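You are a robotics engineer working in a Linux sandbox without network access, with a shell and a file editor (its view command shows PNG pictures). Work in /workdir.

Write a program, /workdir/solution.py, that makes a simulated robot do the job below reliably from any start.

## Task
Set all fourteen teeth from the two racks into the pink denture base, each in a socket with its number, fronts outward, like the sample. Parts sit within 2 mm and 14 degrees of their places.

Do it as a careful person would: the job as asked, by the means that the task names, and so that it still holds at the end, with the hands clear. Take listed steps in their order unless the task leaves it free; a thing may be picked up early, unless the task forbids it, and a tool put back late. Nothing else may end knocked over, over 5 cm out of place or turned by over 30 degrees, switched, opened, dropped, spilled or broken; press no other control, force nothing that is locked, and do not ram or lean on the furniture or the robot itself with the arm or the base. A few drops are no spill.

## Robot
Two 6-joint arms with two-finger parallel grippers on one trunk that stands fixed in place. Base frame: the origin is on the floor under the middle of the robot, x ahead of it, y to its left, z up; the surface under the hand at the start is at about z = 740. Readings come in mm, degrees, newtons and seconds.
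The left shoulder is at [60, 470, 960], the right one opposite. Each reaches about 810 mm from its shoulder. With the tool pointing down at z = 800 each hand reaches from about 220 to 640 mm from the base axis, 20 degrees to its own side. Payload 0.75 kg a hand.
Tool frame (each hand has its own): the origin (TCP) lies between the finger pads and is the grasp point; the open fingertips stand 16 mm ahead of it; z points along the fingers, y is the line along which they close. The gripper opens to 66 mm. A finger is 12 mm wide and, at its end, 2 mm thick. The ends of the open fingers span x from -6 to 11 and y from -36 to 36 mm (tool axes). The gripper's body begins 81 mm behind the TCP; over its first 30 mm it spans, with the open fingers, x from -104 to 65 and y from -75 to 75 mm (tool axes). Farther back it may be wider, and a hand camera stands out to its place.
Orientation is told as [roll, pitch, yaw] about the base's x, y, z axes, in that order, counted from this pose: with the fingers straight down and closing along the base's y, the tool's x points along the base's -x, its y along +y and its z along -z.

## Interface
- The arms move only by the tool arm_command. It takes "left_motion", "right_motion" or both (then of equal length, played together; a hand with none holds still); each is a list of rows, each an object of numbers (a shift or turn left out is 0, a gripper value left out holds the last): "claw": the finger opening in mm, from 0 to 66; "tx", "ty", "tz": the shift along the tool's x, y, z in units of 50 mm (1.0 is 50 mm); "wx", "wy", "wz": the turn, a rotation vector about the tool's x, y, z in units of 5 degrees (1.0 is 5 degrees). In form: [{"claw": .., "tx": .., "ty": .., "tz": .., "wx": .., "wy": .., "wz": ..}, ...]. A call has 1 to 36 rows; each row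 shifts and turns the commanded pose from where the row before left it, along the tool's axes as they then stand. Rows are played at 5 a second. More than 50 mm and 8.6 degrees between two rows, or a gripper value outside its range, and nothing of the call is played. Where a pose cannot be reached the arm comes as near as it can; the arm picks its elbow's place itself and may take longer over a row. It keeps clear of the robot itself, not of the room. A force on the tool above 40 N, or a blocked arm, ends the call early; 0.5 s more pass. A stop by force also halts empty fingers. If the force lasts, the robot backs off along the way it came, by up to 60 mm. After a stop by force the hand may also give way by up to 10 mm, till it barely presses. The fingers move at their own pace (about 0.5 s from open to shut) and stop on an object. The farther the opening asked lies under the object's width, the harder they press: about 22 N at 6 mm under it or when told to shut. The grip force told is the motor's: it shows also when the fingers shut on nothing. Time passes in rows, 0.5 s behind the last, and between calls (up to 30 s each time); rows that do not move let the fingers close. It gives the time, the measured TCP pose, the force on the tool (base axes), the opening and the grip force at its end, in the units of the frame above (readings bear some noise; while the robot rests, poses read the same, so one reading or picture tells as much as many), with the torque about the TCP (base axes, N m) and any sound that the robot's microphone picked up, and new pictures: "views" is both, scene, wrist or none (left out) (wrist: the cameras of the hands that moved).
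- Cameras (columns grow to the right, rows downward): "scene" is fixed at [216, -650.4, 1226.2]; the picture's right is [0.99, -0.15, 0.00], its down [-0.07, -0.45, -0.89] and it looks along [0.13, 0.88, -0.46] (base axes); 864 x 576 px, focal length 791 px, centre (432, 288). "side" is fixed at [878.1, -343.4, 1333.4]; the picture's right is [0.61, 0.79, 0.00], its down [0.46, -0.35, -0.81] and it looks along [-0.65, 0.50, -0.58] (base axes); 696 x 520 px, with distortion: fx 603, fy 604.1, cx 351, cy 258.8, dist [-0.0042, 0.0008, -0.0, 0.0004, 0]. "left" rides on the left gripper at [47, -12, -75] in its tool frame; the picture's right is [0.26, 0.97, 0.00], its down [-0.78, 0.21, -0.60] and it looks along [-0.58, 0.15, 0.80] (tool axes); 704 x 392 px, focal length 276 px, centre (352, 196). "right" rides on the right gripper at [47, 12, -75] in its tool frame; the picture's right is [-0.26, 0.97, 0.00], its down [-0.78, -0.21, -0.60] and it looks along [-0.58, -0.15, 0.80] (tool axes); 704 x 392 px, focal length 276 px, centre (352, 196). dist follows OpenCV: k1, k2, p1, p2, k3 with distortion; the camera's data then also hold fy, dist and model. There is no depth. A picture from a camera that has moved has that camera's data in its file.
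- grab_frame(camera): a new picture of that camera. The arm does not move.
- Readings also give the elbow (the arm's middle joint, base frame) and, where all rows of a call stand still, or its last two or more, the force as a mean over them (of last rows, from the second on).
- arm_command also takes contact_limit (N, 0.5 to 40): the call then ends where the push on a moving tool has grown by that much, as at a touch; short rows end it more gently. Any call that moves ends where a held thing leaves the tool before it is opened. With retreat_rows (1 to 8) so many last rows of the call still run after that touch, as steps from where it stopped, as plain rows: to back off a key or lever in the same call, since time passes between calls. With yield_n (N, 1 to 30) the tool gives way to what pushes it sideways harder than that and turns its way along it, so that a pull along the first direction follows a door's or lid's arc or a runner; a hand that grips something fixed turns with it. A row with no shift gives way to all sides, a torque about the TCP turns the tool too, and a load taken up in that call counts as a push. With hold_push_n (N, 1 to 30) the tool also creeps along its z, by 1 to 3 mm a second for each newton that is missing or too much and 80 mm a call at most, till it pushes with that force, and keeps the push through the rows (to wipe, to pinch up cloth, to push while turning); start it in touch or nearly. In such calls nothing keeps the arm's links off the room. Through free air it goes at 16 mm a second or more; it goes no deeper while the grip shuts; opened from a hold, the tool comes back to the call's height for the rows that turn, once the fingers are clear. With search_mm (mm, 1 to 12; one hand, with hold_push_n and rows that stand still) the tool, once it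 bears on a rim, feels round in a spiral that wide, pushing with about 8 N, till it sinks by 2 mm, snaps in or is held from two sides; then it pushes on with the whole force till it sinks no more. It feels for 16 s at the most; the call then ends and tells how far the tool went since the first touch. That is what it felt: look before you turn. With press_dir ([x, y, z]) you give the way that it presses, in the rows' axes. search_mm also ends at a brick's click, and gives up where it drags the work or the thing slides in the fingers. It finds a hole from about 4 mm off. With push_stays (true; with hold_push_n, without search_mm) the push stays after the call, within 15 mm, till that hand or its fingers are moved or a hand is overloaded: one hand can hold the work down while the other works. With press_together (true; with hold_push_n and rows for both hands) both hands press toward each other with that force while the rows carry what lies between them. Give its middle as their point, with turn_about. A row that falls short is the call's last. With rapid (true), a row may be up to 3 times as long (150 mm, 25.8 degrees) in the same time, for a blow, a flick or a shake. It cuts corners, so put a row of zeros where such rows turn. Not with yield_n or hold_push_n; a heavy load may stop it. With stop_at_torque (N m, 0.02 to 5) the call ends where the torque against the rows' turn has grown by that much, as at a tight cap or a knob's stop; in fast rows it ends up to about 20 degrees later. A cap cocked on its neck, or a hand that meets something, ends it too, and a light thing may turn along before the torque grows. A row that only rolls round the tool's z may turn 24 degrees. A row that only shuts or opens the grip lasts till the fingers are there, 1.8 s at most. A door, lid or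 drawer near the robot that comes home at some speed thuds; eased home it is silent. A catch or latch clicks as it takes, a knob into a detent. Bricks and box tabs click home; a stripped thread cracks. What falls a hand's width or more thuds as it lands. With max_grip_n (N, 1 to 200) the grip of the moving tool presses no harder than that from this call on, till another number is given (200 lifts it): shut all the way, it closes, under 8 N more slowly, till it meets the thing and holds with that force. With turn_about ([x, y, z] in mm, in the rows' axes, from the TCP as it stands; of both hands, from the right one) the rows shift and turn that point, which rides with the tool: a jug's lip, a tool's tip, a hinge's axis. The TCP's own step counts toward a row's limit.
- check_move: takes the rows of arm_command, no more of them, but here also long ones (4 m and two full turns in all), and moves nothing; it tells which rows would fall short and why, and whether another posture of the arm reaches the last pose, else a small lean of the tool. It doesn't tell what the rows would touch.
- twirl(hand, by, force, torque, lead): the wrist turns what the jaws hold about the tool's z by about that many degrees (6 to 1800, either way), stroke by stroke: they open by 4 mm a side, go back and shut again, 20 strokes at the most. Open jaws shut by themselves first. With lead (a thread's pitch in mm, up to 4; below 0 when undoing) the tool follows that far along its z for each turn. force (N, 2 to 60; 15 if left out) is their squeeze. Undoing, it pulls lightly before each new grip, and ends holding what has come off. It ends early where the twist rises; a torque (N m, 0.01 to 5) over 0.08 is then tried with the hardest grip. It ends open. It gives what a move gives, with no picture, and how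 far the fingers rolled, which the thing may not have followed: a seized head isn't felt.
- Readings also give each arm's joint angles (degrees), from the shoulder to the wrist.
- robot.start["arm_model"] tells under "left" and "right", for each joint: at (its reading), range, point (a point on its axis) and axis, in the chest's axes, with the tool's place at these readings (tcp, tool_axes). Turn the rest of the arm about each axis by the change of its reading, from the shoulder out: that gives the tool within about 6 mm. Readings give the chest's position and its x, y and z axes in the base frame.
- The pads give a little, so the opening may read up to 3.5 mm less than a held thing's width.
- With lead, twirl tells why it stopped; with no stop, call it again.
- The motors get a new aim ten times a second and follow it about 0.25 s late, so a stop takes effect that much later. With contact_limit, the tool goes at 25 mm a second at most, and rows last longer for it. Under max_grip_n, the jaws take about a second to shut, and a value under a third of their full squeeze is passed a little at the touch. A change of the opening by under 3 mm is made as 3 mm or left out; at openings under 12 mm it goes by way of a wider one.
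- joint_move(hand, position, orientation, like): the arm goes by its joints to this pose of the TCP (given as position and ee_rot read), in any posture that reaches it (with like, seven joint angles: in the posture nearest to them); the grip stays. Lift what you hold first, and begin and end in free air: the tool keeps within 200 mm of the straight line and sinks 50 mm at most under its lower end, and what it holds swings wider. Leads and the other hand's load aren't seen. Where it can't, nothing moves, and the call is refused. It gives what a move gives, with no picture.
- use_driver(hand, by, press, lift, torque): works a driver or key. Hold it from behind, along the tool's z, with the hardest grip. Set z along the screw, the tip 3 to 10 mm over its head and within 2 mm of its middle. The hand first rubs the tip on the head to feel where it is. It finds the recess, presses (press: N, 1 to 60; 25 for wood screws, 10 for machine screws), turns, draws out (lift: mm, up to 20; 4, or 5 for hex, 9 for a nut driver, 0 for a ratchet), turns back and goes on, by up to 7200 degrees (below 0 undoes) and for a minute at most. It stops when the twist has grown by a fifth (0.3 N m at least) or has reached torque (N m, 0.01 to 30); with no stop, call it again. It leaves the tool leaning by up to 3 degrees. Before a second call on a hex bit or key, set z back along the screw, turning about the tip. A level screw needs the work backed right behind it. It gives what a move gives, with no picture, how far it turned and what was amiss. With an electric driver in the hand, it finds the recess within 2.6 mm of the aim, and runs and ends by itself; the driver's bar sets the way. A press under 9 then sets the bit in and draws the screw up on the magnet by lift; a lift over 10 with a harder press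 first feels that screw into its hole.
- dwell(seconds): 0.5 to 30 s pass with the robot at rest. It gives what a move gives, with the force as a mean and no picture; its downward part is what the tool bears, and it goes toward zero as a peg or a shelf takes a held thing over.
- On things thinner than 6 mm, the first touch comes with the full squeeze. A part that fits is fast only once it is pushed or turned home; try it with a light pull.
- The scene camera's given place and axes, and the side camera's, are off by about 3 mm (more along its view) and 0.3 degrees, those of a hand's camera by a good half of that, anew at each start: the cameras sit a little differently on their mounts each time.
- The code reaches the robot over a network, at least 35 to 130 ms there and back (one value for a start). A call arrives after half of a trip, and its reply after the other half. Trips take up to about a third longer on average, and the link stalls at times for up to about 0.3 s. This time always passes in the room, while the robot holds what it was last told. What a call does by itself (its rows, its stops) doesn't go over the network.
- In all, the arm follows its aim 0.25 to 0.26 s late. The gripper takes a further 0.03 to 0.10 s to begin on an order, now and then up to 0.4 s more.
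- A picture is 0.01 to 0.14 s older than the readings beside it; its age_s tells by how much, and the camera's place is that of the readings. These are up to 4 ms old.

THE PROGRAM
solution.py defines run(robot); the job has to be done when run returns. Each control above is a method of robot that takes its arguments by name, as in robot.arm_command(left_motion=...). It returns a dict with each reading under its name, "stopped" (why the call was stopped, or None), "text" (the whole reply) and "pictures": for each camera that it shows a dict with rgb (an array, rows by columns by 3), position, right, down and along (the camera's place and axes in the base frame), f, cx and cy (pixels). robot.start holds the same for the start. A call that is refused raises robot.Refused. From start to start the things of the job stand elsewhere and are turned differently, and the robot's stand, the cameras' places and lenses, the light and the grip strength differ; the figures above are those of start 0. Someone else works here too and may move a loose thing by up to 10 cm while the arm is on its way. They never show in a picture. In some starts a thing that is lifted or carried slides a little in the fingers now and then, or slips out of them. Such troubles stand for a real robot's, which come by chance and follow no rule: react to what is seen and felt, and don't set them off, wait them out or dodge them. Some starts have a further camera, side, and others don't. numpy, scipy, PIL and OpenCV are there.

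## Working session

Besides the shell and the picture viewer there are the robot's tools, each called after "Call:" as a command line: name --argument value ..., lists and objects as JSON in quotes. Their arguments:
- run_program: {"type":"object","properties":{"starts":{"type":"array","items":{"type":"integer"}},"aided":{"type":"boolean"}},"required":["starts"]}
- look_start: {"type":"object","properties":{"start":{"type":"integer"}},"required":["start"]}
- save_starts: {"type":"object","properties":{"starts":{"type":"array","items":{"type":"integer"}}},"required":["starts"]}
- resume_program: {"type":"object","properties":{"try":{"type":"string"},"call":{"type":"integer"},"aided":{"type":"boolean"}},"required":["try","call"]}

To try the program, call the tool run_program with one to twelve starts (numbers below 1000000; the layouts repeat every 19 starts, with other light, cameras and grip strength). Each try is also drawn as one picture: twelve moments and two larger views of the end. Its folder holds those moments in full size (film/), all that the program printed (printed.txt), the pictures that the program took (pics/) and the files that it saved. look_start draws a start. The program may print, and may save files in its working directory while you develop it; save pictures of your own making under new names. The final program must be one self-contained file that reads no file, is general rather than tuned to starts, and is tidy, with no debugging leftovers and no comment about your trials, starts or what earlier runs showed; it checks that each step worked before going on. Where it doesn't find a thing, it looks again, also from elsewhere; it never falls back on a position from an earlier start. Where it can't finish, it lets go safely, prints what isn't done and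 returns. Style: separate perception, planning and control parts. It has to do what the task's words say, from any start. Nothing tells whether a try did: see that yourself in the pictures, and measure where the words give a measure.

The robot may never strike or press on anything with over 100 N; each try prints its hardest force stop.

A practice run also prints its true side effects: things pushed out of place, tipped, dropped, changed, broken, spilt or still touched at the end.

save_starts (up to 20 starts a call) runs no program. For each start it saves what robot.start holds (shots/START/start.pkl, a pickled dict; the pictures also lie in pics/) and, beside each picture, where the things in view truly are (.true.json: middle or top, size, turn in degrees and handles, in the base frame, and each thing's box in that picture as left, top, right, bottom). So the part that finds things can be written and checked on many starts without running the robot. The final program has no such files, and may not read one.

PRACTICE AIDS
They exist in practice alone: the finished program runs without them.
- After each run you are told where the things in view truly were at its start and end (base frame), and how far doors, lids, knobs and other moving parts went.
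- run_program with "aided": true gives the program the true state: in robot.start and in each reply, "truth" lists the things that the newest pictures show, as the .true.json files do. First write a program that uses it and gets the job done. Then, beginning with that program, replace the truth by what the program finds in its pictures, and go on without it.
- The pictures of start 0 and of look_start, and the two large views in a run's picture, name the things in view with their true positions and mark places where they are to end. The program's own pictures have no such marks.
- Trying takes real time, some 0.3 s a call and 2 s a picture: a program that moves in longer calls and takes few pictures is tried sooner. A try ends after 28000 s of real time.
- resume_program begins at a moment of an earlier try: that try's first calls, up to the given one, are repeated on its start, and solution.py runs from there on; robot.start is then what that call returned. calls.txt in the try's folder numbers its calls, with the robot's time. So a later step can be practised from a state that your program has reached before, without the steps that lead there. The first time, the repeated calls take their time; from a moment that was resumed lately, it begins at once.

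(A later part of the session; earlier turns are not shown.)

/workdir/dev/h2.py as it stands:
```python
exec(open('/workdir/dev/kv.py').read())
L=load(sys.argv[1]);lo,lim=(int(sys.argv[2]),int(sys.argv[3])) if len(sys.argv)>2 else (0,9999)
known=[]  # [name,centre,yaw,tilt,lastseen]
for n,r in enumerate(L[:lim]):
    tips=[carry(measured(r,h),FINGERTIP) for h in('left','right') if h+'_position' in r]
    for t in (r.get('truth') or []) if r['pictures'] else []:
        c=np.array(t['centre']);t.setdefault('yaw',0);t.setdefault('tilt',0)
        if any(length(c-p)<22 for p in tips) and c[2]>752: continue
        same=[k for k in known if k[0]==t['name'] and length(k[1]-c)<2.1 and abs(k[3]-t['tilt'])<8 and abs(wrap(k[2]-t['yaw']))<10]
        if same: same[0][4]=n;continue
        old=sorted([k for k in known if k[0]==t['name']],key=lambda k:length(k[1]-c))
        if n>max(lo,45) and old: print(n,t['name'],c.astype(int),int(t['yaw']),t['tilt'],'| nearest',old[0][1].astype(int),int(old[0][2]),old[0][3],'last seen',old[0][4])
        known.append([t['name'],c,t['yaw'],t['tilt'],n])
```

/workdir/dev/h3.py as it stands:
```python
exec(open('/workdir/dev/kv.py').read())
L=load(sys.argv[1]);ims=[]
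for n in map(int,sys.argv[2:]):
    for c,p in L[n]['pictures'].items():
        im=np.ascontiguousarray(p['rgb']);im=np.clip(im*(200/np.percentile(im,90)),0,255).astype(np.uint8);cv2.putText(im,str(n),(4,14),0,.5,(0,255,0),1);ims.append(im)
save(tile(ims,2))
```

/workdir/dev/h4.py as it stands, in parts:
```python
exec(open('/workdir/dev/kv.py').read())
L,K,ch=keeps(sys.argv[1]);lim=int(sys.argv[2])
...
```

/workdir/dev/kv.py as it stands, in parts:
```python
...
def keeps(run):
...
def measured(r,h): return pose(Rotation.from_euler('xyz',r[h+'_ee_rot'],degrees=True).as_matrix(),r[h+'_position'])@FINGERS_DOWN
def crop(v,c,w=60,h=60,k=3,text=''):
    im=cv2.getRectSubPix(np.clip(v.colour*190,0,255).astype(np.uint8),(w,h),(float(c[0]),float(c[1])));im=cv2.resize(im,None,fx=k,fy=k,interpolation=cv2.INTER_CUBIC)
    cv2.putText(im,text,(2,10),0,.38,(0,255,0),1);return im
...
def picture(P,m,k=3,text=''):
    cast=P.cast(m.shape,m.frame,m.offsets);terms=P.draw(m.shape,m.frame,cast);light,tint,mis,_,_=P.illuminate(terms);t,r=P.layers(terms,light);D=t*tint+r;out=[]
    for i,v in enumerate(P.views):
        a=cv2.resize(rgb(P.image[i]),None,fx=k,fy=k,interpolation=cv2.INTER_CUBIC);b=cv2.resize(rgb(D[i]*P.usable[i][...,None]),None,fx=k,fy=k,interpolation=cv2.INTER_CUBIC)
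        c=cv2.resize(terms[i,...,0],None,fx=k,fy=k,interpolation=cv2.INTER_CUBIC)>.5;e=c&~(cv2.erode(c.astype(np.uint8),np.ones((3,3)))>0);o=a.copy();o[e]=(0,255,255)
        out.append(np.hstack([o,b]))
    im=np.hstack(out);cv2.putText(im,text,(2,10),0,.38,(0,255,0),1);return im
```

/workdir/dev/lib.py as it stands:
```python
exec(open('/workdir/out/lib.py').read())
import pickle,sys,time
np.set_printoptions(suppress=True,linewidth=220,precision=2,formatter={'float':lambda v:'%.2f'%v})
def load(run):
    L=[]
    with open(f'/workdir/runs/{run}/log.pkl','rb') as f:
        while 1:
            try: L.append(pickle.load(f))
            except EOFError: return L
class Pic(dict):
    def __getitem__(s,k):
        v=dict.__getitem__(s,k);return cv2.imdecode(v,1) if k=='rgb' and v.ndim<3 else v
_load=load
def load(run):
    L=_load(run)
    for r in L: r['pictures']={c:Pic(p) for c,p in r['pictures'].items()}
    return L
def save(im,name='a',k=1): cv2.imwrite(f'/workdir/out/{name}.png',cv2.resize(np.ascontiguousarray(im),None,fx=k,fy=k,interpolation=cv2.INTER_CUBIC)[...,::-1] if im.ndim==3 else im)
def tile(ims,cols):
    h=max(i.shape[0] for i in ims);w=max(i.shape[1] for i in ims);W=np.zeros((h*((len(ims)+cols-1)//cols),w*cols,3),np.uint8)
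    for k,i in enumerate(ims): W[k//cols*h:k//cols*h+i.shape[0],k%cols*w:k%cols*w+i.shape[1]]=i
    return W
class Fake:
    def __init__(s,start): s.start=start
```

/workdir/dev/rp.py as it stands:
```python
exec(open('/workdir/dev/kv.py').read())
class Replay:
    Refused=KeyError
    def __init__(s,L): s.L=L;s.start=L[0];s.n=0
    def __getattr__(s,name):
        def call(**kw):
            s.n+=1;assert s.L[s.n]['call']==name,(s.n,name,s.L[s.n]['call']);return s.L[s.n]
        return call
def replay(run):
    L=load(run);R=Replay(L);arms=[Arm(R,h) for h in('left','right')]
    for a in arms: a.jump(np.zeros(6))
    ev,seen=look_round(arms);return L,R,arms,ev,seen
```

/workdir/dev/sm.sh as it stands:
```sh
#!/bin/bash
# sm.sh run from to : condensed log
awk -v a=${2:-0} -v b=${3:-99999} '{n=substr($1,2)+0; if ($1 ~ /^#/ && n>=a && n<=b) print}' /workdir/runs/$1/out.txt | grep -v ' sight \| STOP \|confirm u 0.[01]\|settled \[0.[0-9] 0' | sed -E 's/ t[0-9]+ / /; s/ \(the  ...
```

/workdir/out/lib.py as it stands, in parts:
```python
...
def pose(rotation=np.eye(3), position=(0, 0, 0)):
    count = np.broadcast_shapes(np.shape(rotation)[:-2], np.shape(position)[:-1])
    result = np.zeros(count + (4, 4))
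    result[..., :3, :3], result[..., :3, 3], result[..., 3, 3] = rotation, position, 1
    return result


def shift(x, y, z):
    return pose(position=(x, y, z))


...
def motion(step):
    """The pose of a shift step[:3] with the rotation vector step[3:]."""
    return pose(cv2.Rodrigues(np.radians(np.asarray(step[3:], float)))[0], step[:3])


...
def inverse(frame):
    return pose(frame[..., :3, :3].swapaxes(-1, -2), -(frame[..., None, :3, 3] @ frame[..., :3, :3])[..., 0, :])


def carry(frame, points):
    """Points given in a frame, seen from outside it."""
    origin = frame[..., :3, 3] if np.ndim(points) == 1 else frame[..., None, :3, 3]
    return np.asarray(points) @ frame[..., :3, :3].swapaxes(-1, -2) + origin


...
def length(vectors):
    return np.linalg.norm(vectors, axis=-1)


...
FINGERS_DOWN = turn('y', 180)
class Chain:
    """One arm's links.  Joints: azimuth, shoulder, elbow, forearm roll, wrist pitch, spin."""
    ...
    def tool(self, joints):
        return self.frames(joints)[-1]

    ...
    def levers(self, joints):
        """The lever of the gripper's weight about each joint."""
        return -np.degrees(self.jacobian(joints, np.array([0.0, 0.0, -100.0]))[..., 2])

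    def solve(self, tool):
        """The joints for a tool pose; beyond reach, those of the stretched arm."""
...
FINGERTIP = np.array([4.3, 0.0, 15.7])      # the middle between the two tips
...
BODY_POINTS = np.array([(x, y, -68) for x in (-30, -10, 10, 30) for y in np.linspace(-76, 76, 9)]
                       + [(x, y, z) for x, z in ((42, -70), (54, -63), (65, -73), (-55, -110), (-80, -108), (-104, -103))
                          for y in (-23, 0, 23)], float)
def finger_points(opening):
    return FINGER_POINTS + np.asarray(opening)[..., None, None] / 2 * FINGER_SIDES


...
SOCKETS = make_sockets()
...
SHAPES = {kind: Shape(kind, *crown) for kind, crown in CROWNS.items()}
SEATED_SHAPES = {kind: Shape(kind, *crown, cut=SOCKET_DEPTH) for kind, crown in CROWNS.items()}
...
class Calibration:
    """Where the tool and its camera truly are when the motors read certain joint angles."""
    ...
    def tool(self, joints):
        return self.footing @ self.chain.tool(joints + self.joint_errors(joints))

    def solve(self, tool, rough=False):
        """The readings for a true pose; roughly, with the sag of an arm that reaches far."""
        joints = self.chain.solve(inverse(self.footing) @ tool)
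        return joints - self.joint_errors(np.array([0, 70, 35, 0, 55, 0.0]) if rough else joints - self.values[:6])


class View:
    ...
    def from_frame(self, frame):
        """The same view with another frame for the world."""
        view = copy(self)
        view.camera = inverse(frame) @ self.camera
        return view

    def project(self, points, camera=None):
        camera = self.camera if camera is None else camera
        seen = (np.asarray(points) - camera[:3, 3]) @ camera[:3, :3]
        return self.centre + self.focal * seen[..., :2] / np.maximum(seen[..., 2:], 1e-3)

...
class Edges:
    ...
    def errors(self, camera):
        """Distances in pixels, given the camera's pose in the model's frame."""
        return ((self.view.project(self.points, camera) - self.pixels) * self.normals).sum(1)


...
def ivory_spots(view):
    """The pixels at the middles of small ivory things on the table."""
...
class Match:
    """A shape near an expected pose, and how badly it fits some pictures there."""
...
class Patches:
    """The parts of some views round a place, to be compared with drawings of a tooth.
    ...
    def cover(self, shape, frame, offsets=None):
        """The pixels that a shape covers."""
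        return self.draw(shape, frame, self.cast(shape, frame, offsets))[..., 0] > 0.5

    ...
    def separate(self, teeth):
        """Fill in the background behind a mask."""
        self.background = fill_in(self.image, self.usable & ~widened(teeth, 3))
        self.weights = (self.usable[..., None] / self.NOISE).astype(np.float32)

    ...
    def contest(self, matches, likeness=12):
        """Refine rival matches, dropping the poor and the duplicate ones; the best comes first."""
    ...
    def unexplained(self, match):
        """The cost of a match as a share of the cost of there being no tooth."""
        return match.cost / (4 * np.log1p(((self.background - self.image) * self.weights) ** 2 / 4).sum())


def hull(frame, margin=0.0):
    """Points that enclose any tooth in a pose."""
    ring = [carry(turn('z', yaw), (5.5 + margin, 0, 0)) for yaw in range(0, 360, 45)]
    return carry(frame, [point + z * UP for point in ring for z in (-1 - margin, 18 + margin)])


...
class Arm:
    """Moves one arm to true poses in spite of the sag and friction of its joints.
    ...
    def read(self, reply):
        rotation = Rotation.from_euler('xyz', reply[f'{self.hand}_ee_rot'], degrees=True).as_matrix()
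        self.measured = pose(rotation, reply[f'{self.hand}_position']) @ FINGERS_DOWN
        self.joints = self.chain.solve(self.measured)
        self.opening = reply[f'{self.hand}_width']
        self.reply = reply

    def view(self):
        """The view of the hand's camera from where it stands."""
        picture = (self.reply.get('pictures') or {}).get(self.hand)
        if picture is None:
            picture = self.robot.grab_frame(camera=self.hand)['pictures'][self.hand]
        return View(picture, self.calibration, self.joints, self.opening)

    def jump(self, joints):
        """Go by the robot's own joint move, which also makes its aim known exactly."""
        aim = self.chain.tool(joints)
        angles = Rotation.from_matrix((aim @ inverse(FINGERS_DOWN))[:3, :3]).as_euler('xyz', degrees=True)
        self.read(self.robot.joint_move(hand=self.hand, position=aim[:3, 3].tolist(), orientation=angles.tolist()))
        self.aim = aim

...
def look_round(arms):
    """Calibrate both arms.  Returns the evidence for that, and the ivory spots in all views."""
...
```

```bash
cd /workdir; dev/sm.sh 012_start0 79 560 | grep -v 'examined.*u 0.[3-9]\|hover' | cut -c1-135 | head -80;  python3 dev/h2.py 012_start0 0 1200 | head -30
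```

```text
#79 examined molar [491.4 230.1 746.1] yaw 109 tilt 0 3 u 0.12 lead 1.68 [492.2 230.1 746.7] | molar d[0.6 -0.1 1.9] yaw -69 tilt 0
#79 base [322.9 71.1 804.5] -42.503003455937936 missing []
#79 ----- canine [604.7 56.6 748.8] for 3 left left lean 34 skew 0  w 6.5
#89 in hand u 0.09 [-0.1 0.4 0.1 2.6 2.3 -3.4] tip [0.3 -0.5 -0.2] w 5.3 tilt 5 | canine d[-0.0 -0.0 0.2] yaw 53 tilt 4
#90 in hand u 0.08 [0.2 0.0 -0.1 0.7 -1.7 1.1] tip [-0.1 0.0 0.1] w 5.3 tilt 34 | canine d[1.3 -0.1 -0.1] yaw -69 tilt 33
#100 sunk [0.0 1.0] [0.4 -0.4 2.2] -> [-1.6 0.2 -6.1] room 7.9 5.3
#102 released [-1.3 0.5 -6.3]
#105 seat 3 left u 0.43 [-0.1 0.4 -0.1 3.0 1.3 3.6] | canine d[1.4 -0.8 0.9] yaw -94 tilt 0
#105 TROUBLE the tooth does not sit right in socket 3 left
#119 TROUBLE the left arm stopped:  15 (left hand): the arm was blocked (hand on something outside); the commanded pose is now the meas
#211 ----- premolar [361.4 -131.4 747.8] for 4 right right lean 8 skew 0  w 8.2
#221 in hand u 0.06 [-0.3 -0.3 0.6 -0.5 0.7 0.5] tip [-0.1 -0.1 0.6] w 7.2 tilt 1 | premola d[0.8 -1.0 0.5] yaw -72 tilt 0
#222 in hand u 0.08 [-0.0 0.2 0.0 3.4 -0.6 4.9] tip [-0.1 -0.5 0.0] w 7.2 tilt 8 | premola d[1.4 -0.4 0.1] yaw 114 tilt 8
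#237 sunk [0.4 1.3] [0.1 0.6 4.5] -> [-0.3 -1.3 -4.0] room 10.7 7.2
#239 released [-0.3 -1.2 -3.8]
#244 seat 4 right u 0.46 [-0.1 0.0 0.0 0.9 1.1 -2.3] | premola d[1.0 -0.8 -0.1] yaw -159 tilt 0
#244 TROUBLE the tooth does not sit right in socket 4 right
#263 TROUBLE the left arm stopped:  7 (left hand):  40 N
#339 ----- premolar [471.2 37.3 747.8] for 4 right left lean 15 skew 0  w 8.2
#348 in hand u 0.08 [-0.4 0.2 0.6 -0.2 2.4 1.9] tip [0.1 0.4 0.5] w 7.0 tilt 3 | premola d[0.6 -0.3 1.1] yaw -15 tilt 0
#349 in hand u 0.08 [-0.3 0.1 -0.0 0.3 0.8 -1.6] tip [-0.1 -0.1 -0.1] w 7.0 tilt 19 | premola d[1.4 -0.9 1.1] yaw -1 tilt 15
#364 sunk [0.3 3.1] [0.6 -1.3 6.3] -> [0.8 -1.5 4.6] room 9.6 7.0
#376 sunk [1.7 1.1] [-0.6 -2.4 4.3] -> [-7.0 -1.2 -8.2] room 9.6 7.0
#378 released [-6.0 0.6 -8.3]
#381 seat 4 right u 0.37 [-0.8 -0.1 0.2 0.0 6.4 5.1] | premola d[1.0 -0.8 -0.1] yaw -159 tilt 0
#381 TROUBLE the tooth does not sit right in socket 4 right
#403 ----- molar [470.7 -170.4 747.8] for 6 right right lean 15 skew 0  w 9.8
#412 in hand u 0.07 [-0.7 -0.4 0.1 -0.5 -0.9 1.1] tip [-0.9 -0.2 0.1] w 8.6 tilt 1 | molar d[1.1 0.1 -0.3] yaw -104 tilt 1
#413 in hand u 0.07 [-0.1 0.0 0.2 0.1 0.4 -0.1] tip [-0.0 0.0 0.2] w 8.6 tilt 15 | molar d[1.4 -0.8 -0.1] yaw 174 tilt 15
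#425 sunk [0.1 1.0] [0.5 0.9 4.2] -> [0.3 -0.9 -4.8] room 8.7 8.6
#427 released [0.7 0.2 -3.1]
#432 seat 6 right u 0.38 [-0.1 0.4 0.3 4.0 2.5 -1.8] | molar d[0.9 -0.7 -0.1] yaw -143 tilt 0
#432 TROUBLE the tooth does not sit right in socket 6 right
#466 ----- premolar [376.9 210.9 747.8] for 5 left left lean 8 skew 0  w 8.2
#470 confirm u 0.25 [1.6 -0.5 0.0 0.0 0.0 1.6]
#481 settled [0.6 1.7]
#482 confirm u 0.52 [0.4 0.6 0.0 0.0 0.0 -1.7]
#482 TROUBLE the premolar is no longer where it was
#498 examined premolar [380.7 216.9 743.0] yaw 133 tilt 82 3 u 0.14 lead 2.05 [380.8 216.9 742.0] | premola d[1.3 -0.9 -1.0] yaw 137 ti
#510 ----- premolar [375.3 165.5 747.8] for 5 left left lean 8 skew 0  w 5.9
#514 confirm u 1.15 [2.3 0.8 0.0 0.0 0.0 1.8]
#514 TROUBLE the premolar is no longer where it was
#530 examined premolar [372.5 169.5 742.5] yaw 125 tilt 81 3 u 0.17 lead 1.93 [372.3 169.5 741.9] | premola d[0.5 -0.5 -0.5] yaw 129 ti
#553 ----- premolar [380.7 216.9 743.0] for 5 left left lean -70 skew 3  w 8.2
101 canine [300  71 808] -94 1 | nearest [503 125 749] 90 0 last seen 92
104 canine [301  70 806] -94 0 | nearest [300  71 808] -94 1 last seen 101
238 premolar [333  48 809] -157 3 | nearest [376 165 748] 129 0 last seen 238
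243 premolar [333  49 805] -159 0 | nearest [333  48 809] -157 3 last seen 238
262 curing time dial [742 482 825] 0 0 | nearest [715 407 825] 0 0 last seen 119
263 curing time dial [746 480 825] 0 0 | nearest [742 482 825] 0 0 last seen 262
377 premolar [334  50 804] -159 20 | nearest [333  49 805] -159 0 last seen 351
377 premolar [327  48 810] -129 105 | nearest [333  48 809] -157 3 last seen 238
380 premolar [322  49 807] 103 84 | nearest [327  48 810] -129 105 last seen 377
426 molar [347  56 808] -143 3 | nearest [429 115 748] 7 0 last seen 426
431 molar [347  57 805] -143 0 | nearest [347  56 808] -143 3 last seen 426
463 plaster mixing bowl [ 615 -329  780] -91 1 | nearest [ 620 -325  783] -90 0 last seen 462
470 premolar [379 210 748] 67 9 | nearest [378 210 748] 68 0 last seen 466
482 premolar [382 216 742] 137 81 | nearest [379 210 748] 67 9 last seen 470
502 plaster mixing bowl [ 614 -329  783] -91 0 | nearest [ 615 -329  780] -91 1 last seen 463
514 premolar [373 169 742] 129 81 | nearest [376 165 748] 129 0 last seen 510
651 premolar [529 221 742] -149 81 | nearest [382 216 742] 137 81 last seen 640
686 molar [315 104 812] -132 1 | nearest [347  57 805] -143 0 last seen 672
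705 molar [314  94 808] -85 81 | nearest [315 104 812] -132 1 last seen 704
764 canine [150  72  49] 123 81 | nearest [301  70 806] -94 0 last seen 741
764 canine [299  72 809] -93 68 | nearest [300  71 808] -94 1 last seen 101
767 canine [300  71 807] -88 99 | nearest [300  71 808] -94 1 last seen 101
826 premolar [ 273 -384    3] 29 84 | nearest [ 363 -132  748] -72 0 last seen 219
832 premolar [529 229 742] -122 81 | nearest [529 221 742] -149 81 last seen 826
867 central incisor [304  55 810] -32 7 | nearest [329 -31 749] 78 0 last seen 867
870 central incisor [305  55 806] -54 0 | nearest [304  55 810] -32 7 last seen 867
901 lateral incisor [301  62 809] -78 1 | nearest [514 -11 748] -126 0 last seen 886
901 central incisor [305  55 806] -53 8 | nearest [305  55 806] -54 0 last seen 891
906 lateral incisor [302  62 805] -75 0 | nearest [301  62 809] -78 1 last seen 901
939 lateral incisor [318  46 808] -7 10 | nearest [302  62 805] -75 0 last seen 939
```

```bash
cd /workdir; cat > dev/h5.py <<'EOF'
exec(open('/workdir/dev/kv.py').read())
L,K,ch=keeps(sys.argv[1]);S={s.name:s for s in SOCKETS};ims=[]
for k in K:
    if k['tag']=='inspect' and k['n'] in map(int,sys.argv[2:]):
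        sight=[(v(),b) for v,b in zip(k['v'],k['bases'])];filled=[S[n] for n in k['filled']];socket=filled[-1]
        shape = SEATED_SHAPES[socket.kind]
        P = Patches([view.from_frame(base) for view, base in sight], hull(socket.frame @ shift(0, 0, -1), 0.5), slack=0.4)
        guess = Match(shape, socket.seat, shift(0, 0, 4), (0.3, 0.3, 2, 4, 4, 4))
        starts = [replace(guess, change=np.array([0, 0, height, 0, 0, 0.0])) for height in (0, 3)]
        P.separate(np.any([P.cover(shape, start.frame) for start in starts], axis=0))
        m = P.contest(starts, 0)[0]
        ims.append(np.hstack([cv2.resize(i,(int(i.shape[1]*150/i.shape[0]),150)) for i in [picture(P,m,4,'%d %s %.2f'%(k['n'],socket.name,P.unexplained(m)))]+[crop(v,v.project(b[:3,3]),170,150,1) for v,b in sight]]))
save(tile(ims,1))
EOF
python3 dev/h5.py 012_start0 105 244 432 381 && echo ok
```

```text
ok
```

View /workdir/out/a.png

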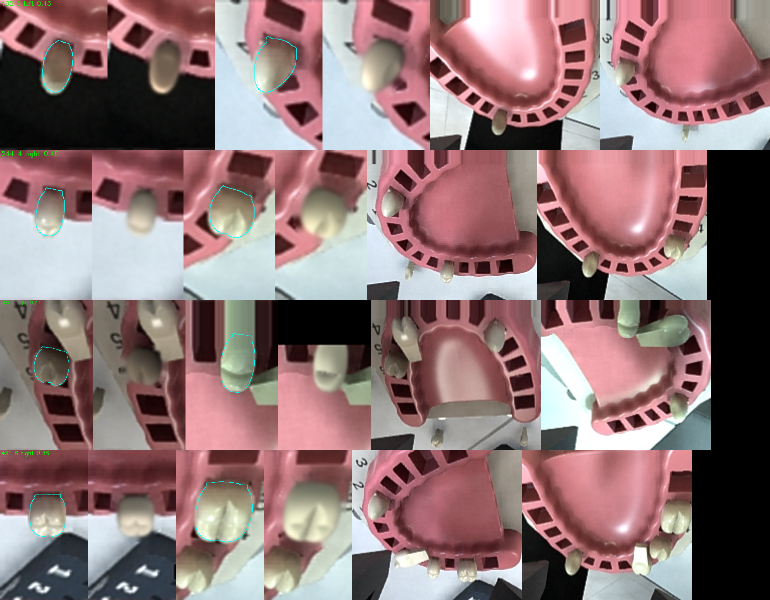

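```bash
cd /workdir; cat > dev/h6.py <<'EOF'
exec(open('/workdir/dev/kv.py').read())
L,K,ch=keeps(sys.argv[1]);a,b=map(int,sys.argv[2:4]);cal={}
for k in K:
    for d in k.get('views',[]):
        if k['n']<=b or d['hand'] not in cal: c=Calibration(ch[d['hand']],d['cal'][1]);c.values=d['cal'][0];cal[d['hand']]=c
for n in range(a,b+1):
    r=L[n];h='left' if 'left_motion' in r['kw'] else 'right' if 'right_motion' in r['kw'] else None
    if not h: print(n,r['call']);continue
    rows=r['kw'][h+'_motion'];j=ch[h].solve(measured(r,h));T=cal[h].tool(j);low=carry(T,finger_points(r[h+'_width']))[:,2].min();body=carry(T,BODY_POINTS)[:,2].min()
    print(n,h[0],len(rows),'mm',np.array([50*length([x['tx'],x['ty'],x['tz']]) for x in rows[:4]]).round(1),rows[0].get('claw',''),'tip',carry(T,FINGERTIP).round(1),'low %.1f body %.0f w %.1f'%(low,body,r[h+'_width']),'F',np.array(r[h+'_force']).round(),(r['stopped'] or '')[60:80])
EOF
python3 dev/h6.py 012_start0 556 563; python3 dev/h6.py 012_start12 645 652;  python3 dev/h6.py 012_start12 676 692; python3 dev/h6.py 012_start0 364 378
```

```text
556 l 10 mm [14.90 29.30 44.30 52.90] 16.21319584060483 tip [374.70 221.90 779.60] low 778.7 body 847 w 16.1 F [3.00 -2.00 -3.00] 
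557 l 5 mm [30.80 8.60 9.20 0.00]  tip [375.20 221.70 745.90] low 745.0 body 814 w 16.1 F [2.00 -2.00 -3.00] 
558 l 4 mm [22.00 3.80 0.00 11.20]  tip [376.00 221.30 742.00] low 741.1 body 810 w 16.1 F [-5.00 4.00 14.00] 
559 l 3 mm [13.40 0.00 13.40]  tip [375.90 221.20 742.00] low 741.0 body 809 w 16.1 F [-4.00 4.00 17.00] 
560 l 3 mm [13.20 0.00 13.50]  tip [376.00 221.10 742.10] low 741.1 body 809 w 16.1 F [-6.00 6.00 16.00] 
561 l 3 mm [13.40 0.00 13.50]  tip [376.10 221.20 742.00] low 741.0 body 809 w 16.1 F [-10.00 7.00 21.00] 
562 l 3 mm [13.70 0.00 13.80]  tip [376.00 221.30 742.20] low 741.2 body 809 w 16.3 F [-2.00 1.00 8.00] ts limit at 48 N (th
563 l 7 mm [24.90 12.40 8.10 8.10]  tip [380.80 217.90 789.70] low 788.5 body 855 w 16.1 F [-0.00 -1.00 1.00] 
645 r 12 mm [20.50 24.00 38.20 49.60] 14.586592857006098 tip [473.50 -157.40 763.90] low 763.5 body 844 w 14.7 F [6.00 4.00 -3.00] 
646 r 4 mm [46.70 7.40 0.00 19.50]  tip [477.20 -161.00 742.00] low 741.6 body 822 w 14.1 F [5.00 1.00 9.00] 
647 r 4 mm [15.90 19.60 0.00 22.10]  tip [477.90 -161.30 741.60] low 741.4 body 822 w 13.4 F [-6.00 -8.00 20.00] 
648 r 3 mm [19.70 0.00 19.60]  tip [478.80 -161.50 741.70] low 741.5 body 822 w 15.4 F [-4.00 -6.00 16.00] 
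649 r 3 mm [19.70 0.00 19.90]  tip [479.30 -161.30 741.70] low 741.5 body 822 w 15.7 F [-9.00 -11.00 20.00] 
650 r 3 mm [20.20 0.00 20.10]  tip [479.50 -161.00 741.80] low 741.5 body 821 w 15.7 F [-2.00 -5.00 21.00] 
651 r 3 mm [20.30 0.00 20.40]  tip [479.20 -161.10 742.00] low 741.7 body 822 w 15.0 F [-4.00 -4.00 3.00] its limit at 46 N (t
652 r 7 mm [26.80 10.00 8.00 8.00]  tip [479.30 -158.20 784.80] low 784.5 body 864 w 14.7 F [-6.00 -4.00 0.00] 
676 r 13 mm [21.20 19.20 30.90 40.80] 14.586592857006098 tip [470.90 -155.10 764.70] low 764.2 body 841 w 14.4 F [-2.00 0.00 -2.00] 
677 r 5 mm [24.30 24.30 7.50 0.00]  tip [476.10 -158.90 741.90] low 741.6 body 819 w 14.1 F [-7.00 -9.00 7.00] 
678 r 4 mm [5.90 3.60 0.00 18.90]  tip [478.00 -152.60 741.50] low 741.5 body 820 w 14.4 F [2.00 -0.00 14.00] 
679 r 3 mm [20.20 0.00 20.10]  tip [478.00 -152.60 741.50] low 741.5 body 820 w 14.4 F [-5.00 -6.00 15.00] 
680 r 3 mm [20.40 0.00 20.20]  tip [477.80 -152.50 741.60] low 741.6 body 820 w 14.4 F [-8.00 -8.00 10.00] 
681 r 3 mm [20.60 0.00 20.30]  tip [478.00 -152.50 741.50] low 741.5 body 820 w 14.1 F [-3.00 -4.00 15.00] 
682 r 3 mm [20.60 0.00 20.30]  tip [478.10 -152.60 741.50] low 741.5 body 820 w 14.1 F [-6.00 -6.00 15.00] 
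683 r 3 mm [20.60 0.00 20.30]  tip [477.90 -152.50 741.60] low 741.5 body 820 w 14.4 F [-6.00 -7.00 13.00] 
684 r 3 mm [20.70 0.00 20.30]  tip [478.10 -152.50 741.60] low 741.5 body 819 w 14.1 F [-3.00 -5.00 15.00] 
685 r 3 mm [20.90 0.00 20.20]  tip [478.10 -152.40 741.60] low 741.4 body 819 w 14.1 F [-5.00 -7.00 14.00] 
686 r 3 mm [20.70 0.00 20.20]  tip [478.00 -152.40 741.60] low 741.4 body 819 w 14.4 F [-9.00 -8.00 13.00] 
687 r 3 mm [20.50 0.00 20.30]  tip [478.20 -152.40 741.60] low 741.4 body 819 w 14.1 F [0.00 -1.00 16.00] 
688 r 3 mm [20.60 0.00 20.40]  tip [478.30 -152.40 741.50] low 741.4 body 819 w 13.8 F [-8.00 -8.00 19.00] 
689 grab_frame
690 r 2 mm [1.30 0.00] 0.0 tip [480.30 -153.20 741.60] low 741.5 body 819 w 5.1 F [-3.00 -6.00 12.00] 
691 r 6 mm [27.90 9.50 7.50 7.50]  tip [475.50 -153.70 759.60] low 759.4 body 836 w 5.1 F [-6.00 -4.00 2.00] 
692 r 20 mm [92.70 41.40 2.50 3.40]  tip [428.70 -108.90 760.30] low 759.0 body 821 w 5.1 F [8.00 6.00 -3.00] 
364 l 3 mm [23.90 0.00 14.40]  tip [332.20 47.90 820.10] low 818.4 body 877 w 7.0 F [-3.00 3.00 11.00] 
365 l 3 mm [3.70 0.00 12.50]  tip [331.70 47.60 820.50] low 818.9 body 879 w 7.2 F [-0.00 -2.00 6.00] 
366 l 3 mm [14.70 0.00 14.70]  tip [332.20 47.70 820.80] low 819.2 body 879 w 7.2 F [0.00 2.00 4.00] 
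367 l 3 mm [15.10 0.00 14.70]  tip [331.40 47.20 820.30] low 818.7 body 879 w 7.0 F [-2.00 4.00 3.00] 
368 l 3 mm [15.30 0.00 15.00]  tip [331.30 47.20 819.80] low 818.2 body 878 w 7.0 F [4.00 -8.00 8.00] 
369 l 3 mm [15.30 0.00 15.10]  tip [331.20 47.20 820.10] low 818.5 body 879 w 7.0 F [1.00 -3.00 5.00] 
370 l 3 mm [15.60 0.00 15.20]  tip [331.10 47.20 819.80] low 818.2 body 879 w 7.0 F [-1.00 2.00 5.00] 
371 l 3 mm [15.50 0.00 15.40]  tip [330.90 47.20 819.90] low 818.3 body 879 w 7.0 F [-1.00 1.00 4.00] 
372 l 3 mm [15.80 0.00 15.50]  tip [330.90 47.10 819.80] low 818.3 body 879 w 7.0 F [0.00 -2.00 7.00] 
373 l 3 mm [15.90 0.00 15.50]  tip [330.80 47.30 819.80] low 818.3 body 879 w 7.0 F [-2.00 1.00 6.00] 
374 l 3 mm [15.60 0.00 15.40]  tip [330.90 47.00 819.60] low 818.0 body 879 w 7.0 F [-2.00 3.00 7.00] 
375 l 3 mm [3.00 0.00 2.50]  tip [331.00 47.10 819.80] low 818.2 body 879 w 7.0 F [0.00 -2.00 7.00] 
376 l 3 mm [25.20 0.00 15.30]  tip [324.80 48.00 807.30] low 805.7 body 867 w 7.0 F [-1.00 -5.00 2.00] 
377 grab_frame
378 l 2 mm [5.90 0.00] 12.0 tip [325.80 49.80 807.20] low 805.5 body 866 w 12.0 F [2.00 -4.00 1.00] 
```

```bash
cd /workdir; cat > dev/h7.py <<'EOF'
exec(open('/workdir/dev/kv.py').read())
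def moves(run,lim=9999):
    L=load(run);st=L[0];ch={h:Chain(st['arm_model'][h],np.array(st['chest position'])) for h in('left','right')};aim={};cur={h:ch[h].solve(measured(st,h)) for h in ch};out=[]
    for n,r in enumerate(L[1:lim],1):
        if r['call']=='joint_move':
            h=r['kw']['hand'];aim[h]=pose(Rotation.from_euler('xyz',r['kw']['orientation'],degrees=True).as_matrix(),r['kw']['position'])@FINGERS_DOWN;cur[h]=ch[h].solve(measured(r,h))
        elif r['call']=='arm_command':
            h='left' if 'left_motion' in r['kw'] else 'right';A=[]
            for x in r['kw'][h+'_motion']:
                aim[h]=aim[h]@motion([50*x['tx'],50*x['ty'],50*x['tz'],5*x['wx'],5*x['wy'],5*x['wz']]);A.append(ch[h].solve(aim[h]))
            j=ch[h].solve(measured(r,h))
            if r['stopped']: aim[h]=measured(r,h)
            else: out.append(dict(n=n,h=h,A=np.array(A),j0=cur[h],j=j,lever=ch[h].levers(j),rapid=r['kw'].get('rapid'),z=r[h+'_position'][2],F=r[h+'_force']))
            cur[h]=j
    return out
if __name__=='__main__':
  for run,lim in (('012_start14',700),('012_start0',360),('012_start12',400),('010_start0',999),('010_start14',999)):
    M=moves(run,lim)
    for h in('left','right'):
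        for J in (1,2):
          s=''
          for name,sel in (('nudge',lambda m:len(m['A'])==3),('glide',lambda m:len(m['A'])>3 and not m['rapid']),('rapid',lambda m:m['rapid'])):
            for way in (1,-1):
                R=[(m['lever'][J],m['j'][J]-m['A'][-2][J]) for m in M if m['h']==h and sel(m) and np.sign(m['A'][-2][J]-m['A'][-1][J])==way and abs(m['A'][-2][J]-m['A'][-1][J])>.05 and (m['j'][J]-m['j0'][J])*way>0.05]
                if len(R)>3:
                    R=np.array(R);e=R[:,1]-(0.003,0.0015)[J-1]*R[:,0];sl=np.polyfit(R[:,0],R[:,1],1)[0]
                    s+=' | %s%+d n%d %.2f±%.2f sl%.1f'%(name[0],way,len(R),np.median(e),1.48*np.median(abs(e-np.median(e))),sl*1000)
          print(run[2:],h[0],J,s)
EOF
python3 dev/h7.py
```

```text
2_start14 l 1  | n+1 n38 -1.44±0.23 sl4.5 | n-1 n21 1.29±0.19 sl2.4 | g+1 n35 -1.38±0.19 sl0.6 | g-1 n28 1.30±0.18 sl-0.3 | r+1 n90 -1.43±0.19 sl1.5 | r-1 n50 1.03±0.27 sl5.5
2_start14 l 2  | g+1 n27 -0.24±0.31 sl-0.3 | g-1 n28 0.24±0.26 sl0.9 | r+1 n85 -0.41±0.17 sl1.4 | r-1 n89 0.33±0.23 sl-0.4
2_start14 r 1  | n+1 n19 -1.59±0.17 sl2.1 | n-1 n6 1.27±0.09 sl1.8 | g+1 n22 -1.45±0.12 sl1.3 | g-1 n15 1.30±0.12 sl4.0 | r+1 n70 -1.56±0.26 sl0.9 | r-1 n33 1.10±0.33 sl4.6
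2_start14 r 2  | n+1 n5 -0.44±0.25 sl-5.2 | g+1 n18 -0.43±0.14 sl2.3 | g-1 n13 0.57±0.28 sl2.6 | r+1 n66 -0.42±0.20 sl2.0 | r-1 n72 0.47±0.35 sl-0.8
2_start0 l 1  | n+1 n5 -1.34±0.16 sl2.2 | g+1 n6 -1.46±0.25 sl3.6 | g-1 n6 1.27±0.38 sl0.8 | r+1 n70 -1.39±0.21 sl0.5 | r-1 n32 0.94±0.24 sl7.0
2_start0 l 2  | g+1 n5 -0.63±0.15 sl-0.0 | g-1 n8 0.23±0.28 sl1.6 | r+1 n71 -0.46±0.31 sl2.9 | r-1 n66 0.35±0.30 sl2.5
2_start0 r 1  | n+1 n5 -1.46±0.19 sl1.9 | g+1 n4 -1.31±0.11 sl1.3 | r+1 n66 -1.44±0.32 sl1.5 | r-1 n16 0.94±0.23 sl5.3
2_start0 r 2  | g+1 n4 -0.36±0.13 sl1.0 | r+1 n67 -0.49±0.27 sl2.0 | r-1 n66 0.43±0.43 sl1.9
2_start12 l 1  | n+1 n5 -1.28±0.09 sl3.1 | r+1 n82 -1.45±0.26 sl1.5 | r-1 n30 1.09±0.30 sl4.8
2_start12 l 2  | g-1 n5 0.26±0.24 sl-6.8 | r+1 n75 -0.50±0.20 sl0.7 | r-1 n75 0.36±0.45 sl-1.1
2_start12 r 1  | n+1 n9 -1.75±0.17 sl16.7 | g-1 n5 0.99±0.09 sl15.6 | r+1 n82 -1.55±0.41 sl0.4 | r-1 n23 1.05±0.31 sl5.0
2_start12 r 2  | g-1 n7 0.60±0.28 sl-119.6 | r+1 n81 -0.38±0.32 sl0.4 | r-1 n75 0.47±0.55 sl1.2
0_start0 l 1  | n+1 n40 -1.33±0.17 sl3.7 | n-1 n21 1.09±0.09 sl3.9 | g+1 n48 -1.34±0.14 sl2.1 | g-1 n34 1.20±0.17 sl4.8 | r+1 n31 -1.38±0.19 sl2.2 | r-1 n17 1.05±0.32 sl5.7
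0_start0 l 2  | n-1 n9 0.33±0.30 sl-6.8 | g+1 n32 -0.50±0.21 sl-1.5 | g-1 n46 0.24±0.18 sl-1.9 | r+1 n31 -0.48±0.24 sl-1.7 | r-1 n30 0.24±0.30 sl0.5
0_start0 r 1  | n+1 n14 -1.39±0.20 sl0.2 | n-1 n7 1.18±0.11 sl2.6 | g+1 n17 -1.26±0.09 sl1.3 | g-1 n12 1.12±0.18 sl2.9 | r+1 n27 -1.35±0.19 sl2.9 | r-1 n10 0.83±0.26 sl4.3
0_start0 r 2  | n-1 n5 0.27±0.06 sl0.1 | g+1 n11 -0.45±0.19 sl0.3 | g-1 n14 0.28±0.22 sl-0.4 | r+1 n17 -0.59±0.30 sl1.2 | r-1 n27 0.37±0.20 sl-2.3
0_start14 l 1  | n+1 n28 -1.52±0.21 sl2.3 | n-1 n24 1.33±0.14 sl4.5 | g+1 n30 -1.34±0.21 sl1.5 | g-1 n25 1.31±0.18 sl4.3 | r+1 n32 -1.47±0.19 sl1.8 | r-1 n16 1.04±0.29 sl4.6
0_start14 l 2  | n+1 n4 -0.18±0.13 sl18.3 | n-1 n6 0.47±0.39 sl10.3 | g+1 n23 -0.38±0.29 sl0.5 | g-1 n31 0.31±0.35 sl4.7 | r+1 n27 -0.39±0.14 sl2.4 | r-1 n32 0.30±0.27 sl1.1
0_start14 r 1  | n+1 n12 -1.59±0.17 sl-2.1 | n-1 n12 1.32±0.11 sl1.5 | g+1 n20 -1.48±0.22 sl1.8 | g-1 n18 1.33±0.12 sl3.5 | r+1 n28 -1.52±0.19 sl1.9 | r-1 n14 1.13±0.39 sl5.3
0_start14 r 2  | g+1 n16 -0.36±0.13 sl2.3 | g-1 n19 0.38±0.41 sl2.4 | r+1 n19 -0.57±0.19 sl3.0 | r-1 n30 0.50±0.26 sl-0.5
```

```bash
cd /workdir; cat > dev/h8.py <<'EOF'
exec(open('/workdir/dev/kv.py').read())
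L,K,ch=keeps(sys.argv[1]);ims=[]
for k in K:
    if k['tag']=='examine' and k['n'] in map(int,sys.argv[2:]):
        V=[v() for v in k['v']];row=[]
        for v in V:
            c=v.project(k['place']);im=crop(v,c,64,64,3,'%d'%v.n)
            for p in ivory_spots(v):
                q=(p-c)*3+96
                if abs(q).max()<400: cv2.circle(im,(int(q[0]),int(q[1])),2,(255,0,0),-1)
            row.append(im)
        ims.append(np.hstack(row))
save(tile(ims,1))
EOF
python3 dev/h8.py 012_start12 97 103 77 123 && echo ok
```

```text
ok
```

View /workdir/out/a.png

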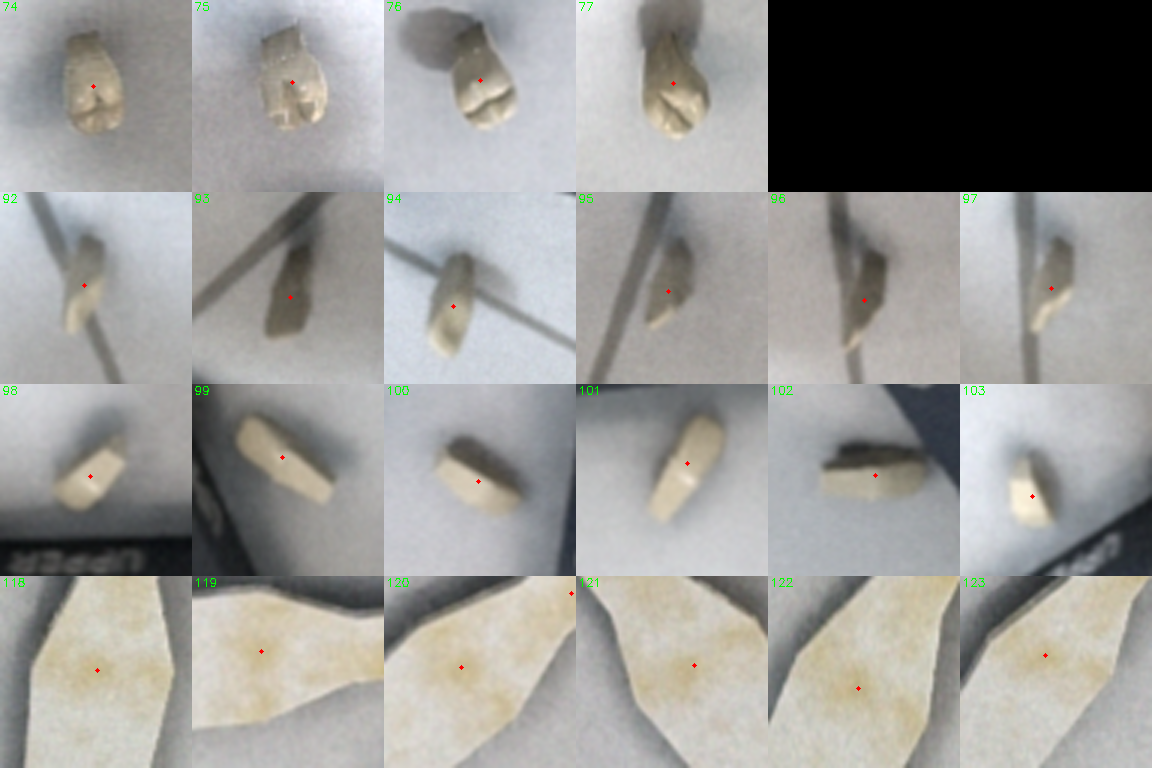

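```bash
cd /workdir; head -17 runs/012_start12/out.txt | sed 's/examined//; s/ incisor//' | cut -c1-170; cat > dev/h9.py <<'EOF'
exec(open('/workdir/dev/rp.py').read())
L=load(sys.argv[1]);R=Replay(L);arms=[Arm(R,h) for h in('left','right')]
for a in arms: a.jump(a.parked)
ev,seen=look_round(arms)
T=np.array([t['centre'] for r in L[:60] for t in r.get('truth') or [] if t['name'] in SHAPES]);
print([ (e.view.calibration is arms[0].calibration,len(e.points)) for e in ev.rims])
for i,m in enumerate(ev.marks):
    d=T[length(T-m).argmin()]-m;print(m,d,[sum(i in w for v,w,p in ev.spots if v.calibration is a.calibration) for a in arms])
for a in arms: print(a.calibration.values)
print([np.round(np.sqrt(np.mean(e.errors(inverse(ev.base)@e.view.camera)**2)),1) for e in ev.rims])
EOF
python3 dev/h9.py 012_start12
```

```text
#33 t80 base [514.2 12.8 804.5] -53.238667476607795
#36 t94  molar [384.1 193.8 752.0] yaw -125 tilt 81 3 u 0.30 lead 1.01 [383.2 193.4 752.8] | TRUE molar d[-6.1 1.2 -4.0] yaw 71 tilt 0
#37 t110  molar [383.2 192.1 752.3] yaw 119 tilt 88 4 u 0.38 lead 1.10 [383.0 193.4 752.9] | TRUE molar d[-5.2 2.9 -4.3] yaw 71 tilt 0
#38 t125  molar [381.6 194.1 750.7] yaw 74 tilt 0 5 u 0.15 lead 1.26 [383.2 193.4 752.6] | TRUE molar d[-3.6 0.9 -2.7] yaw 71 tilt 0
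#41 t143  lateral [374.5 116.4 751.0] yaw -56 tilt 0 3 u 0.26 lead 1.34 [373.5 116.6 754.0] | TRUE lateral d[-4.5 1.6 -3.0] yaw -27 tilt 0
#44 t160  molar [405.0 19.7 752.1] yaw -123 tilt 84 3 u 0.41 lead 1.02 [404.6 18.8 753.1] | TRUE molar d[-3.0 1.3 -4.1] yaw -30 tilt 0
#45 t176  premolar [403.0 18.9 751.8] yaw 64 tilt 90 4 u 0.38 lead 1.13 [404.4 18.8 752.9] | TRUE molar d[-1.0 2.1 -3.8] yaw -30 tilt 0
#46 t194  premolar [405.1 19.0 751.8] yaw -110 tilt 78 5 u 0.38 lead 1.08 [404.2 18.8 752.7] | TRUE molar d[-3.1 2.0 -3.8] yaw -30 tilt 0
#47 t214  molar [405.5 19.8 751.5] yaw -129 tilt 82 6 u 0.36 lead 1.14 [404.1 18.9 752.7] | TRUE molar d[-3.5 1.2 -3.5] yaw -30 tilt 0
#52 t248  canine [401.2 -35.5 748.7] yaw 114 tilt 0 3 u 0.13 lead 1.45 [401.9 -34.9 749.0] | TRUE canine d[-2.2 2.5 0.3] yaw 118 tilt 0
#55 t261  premolar [375.5 -78.7 748.1] yaw 22 tilt 0 3 u 0.14 lead 1.64 [376.2 -78.8 748.7] | TRUE premola d[-1.5 1.7 -0.1] yaw 21 tilt 0
#58 t273  canine [473.6 -159.3 748.0] yaw 68 tilt 0 3 u 0.10 lead 1.70 [474.2 -159.4 748.4] | TRUE canine d[-0.6 2.3 1.0] yaw 68 tilt 0
#61 t286  premolar [510.8 -132.6 747.8] yaw 123 tilt 0 3 u 0.81 lead 1.04 [509.7 -133.3 752.4] | TRUE canine d[-37.8 -24.4 1.2] yaw 68 tilt 0
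#64 t298  lateral [511.0 -112.3 748.5] yaw 3 tilt 0 3 u 0.86 lead 1.01 [510.1 -113.2 752.2] | TRUE canine d[-38.0 -44.7 0.5] yaw 68 tilt 0
#67 t309  premolar [510.2 -172.4 747.8] yaw 120 tilt 0 3 u 0.81 lead 1.03 [509.4 -173.0 752.4] | TRUE canine d[-37.2 15.4 1.2] yaw 68 tilt 0
#70 t321  premolar [509.7 -191.6 747.4] yaw 98 tilt 0 3 u 0.74 lead 1.08 [509.2 -192.8 752.5] | TRUE canine d[-36.7 34.6 1.6] yaw 68 tilt 0
#73 t334  premolar [561.3 -249.8 746.9] yaw 137 tilt 0 3 u 0.12 lead 1.99 [561.2 -249.7 748.3] | TRUE premola d[-1.3 3.8 1.1] yaw -42 tilt 0
[(False, 210), (False, 220), (False, 221), (False, 217), (False, 185), (False, 222), (False, 218), (False, 221)]
[607.06 102.63 750.23] [-5.06 2.37 -1.23] [3, 5]
[474.64 -159.65 750.19] [-1.64 2.65 -1.19] [1, 7]
[402.40 -34.63 749.94] [-3.40 1.63 -0.94] [2, 5]
[374.14 117.65 750.20] [-4.14 0.35 -2.20] [2, 5]
[405.69 19.20 750.13] [-3.69 1.80 -2.13] [2, 4]
[577.44 -122.58 749.19] [-2.44 3.58 -1.19] [1, 5]
[608.61 -155.08 749.08] [-2.61 3.08 -1.08] [1, 5]
[609.88 -33.50 749.58] [-3.88 3.50 -1.58] [0, 6]
[382.69 194.53 751.19] [-4.69 0.47 -3.19] [2, 2]
[376.71 -78.85 750.82] [-2.71 1.85 -2.82] [1, 3]
[462.32 -223.70 749.92] [-1.32 2.70 -1.92] [0, 4]
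[510.72 -113.54 752.40] [-37.72 -43.46 -3.40] [0, 4]
[540.80 221.90 748.29] [-3.80 1.10 -5.29] [3, 0]
[561.46 -249.99 750.09] [-1.46 3.99 -2.09] [0, 3]
[509.98 -133.12 752.46] [-36.98 -23.88 -3.46] [0, 3]
[-1.12 0.34 -0.59 1.95 -1.03 -0.84 -0.15 -0.19 0.00 -0.07 -1.04 -1.45 1.14 0.58 -0.31 0.75 -0.92 -1.85 -0.18 0.17 -0.19]
[-0.19 0.98 -0.02 -1.13 0.43 2.54 -0.34 -0.01 0.39 -0.44 0.95 1.48 3.11 0.02 -0.25 -0.40 -0.94 1.67 -0.09 0.22 0.37]
[np.float64(0.4), np.float64(0.5), np.float64(0.5), np.float64(0.4), np.float64(0.8), np.float64(0.7), np.float64(0.3), np.float64(0.3)]
```

```bash
cd /workdir; python3 dev/h3.py 012_start12 21 31 && echo ok
```

```text
ok
```

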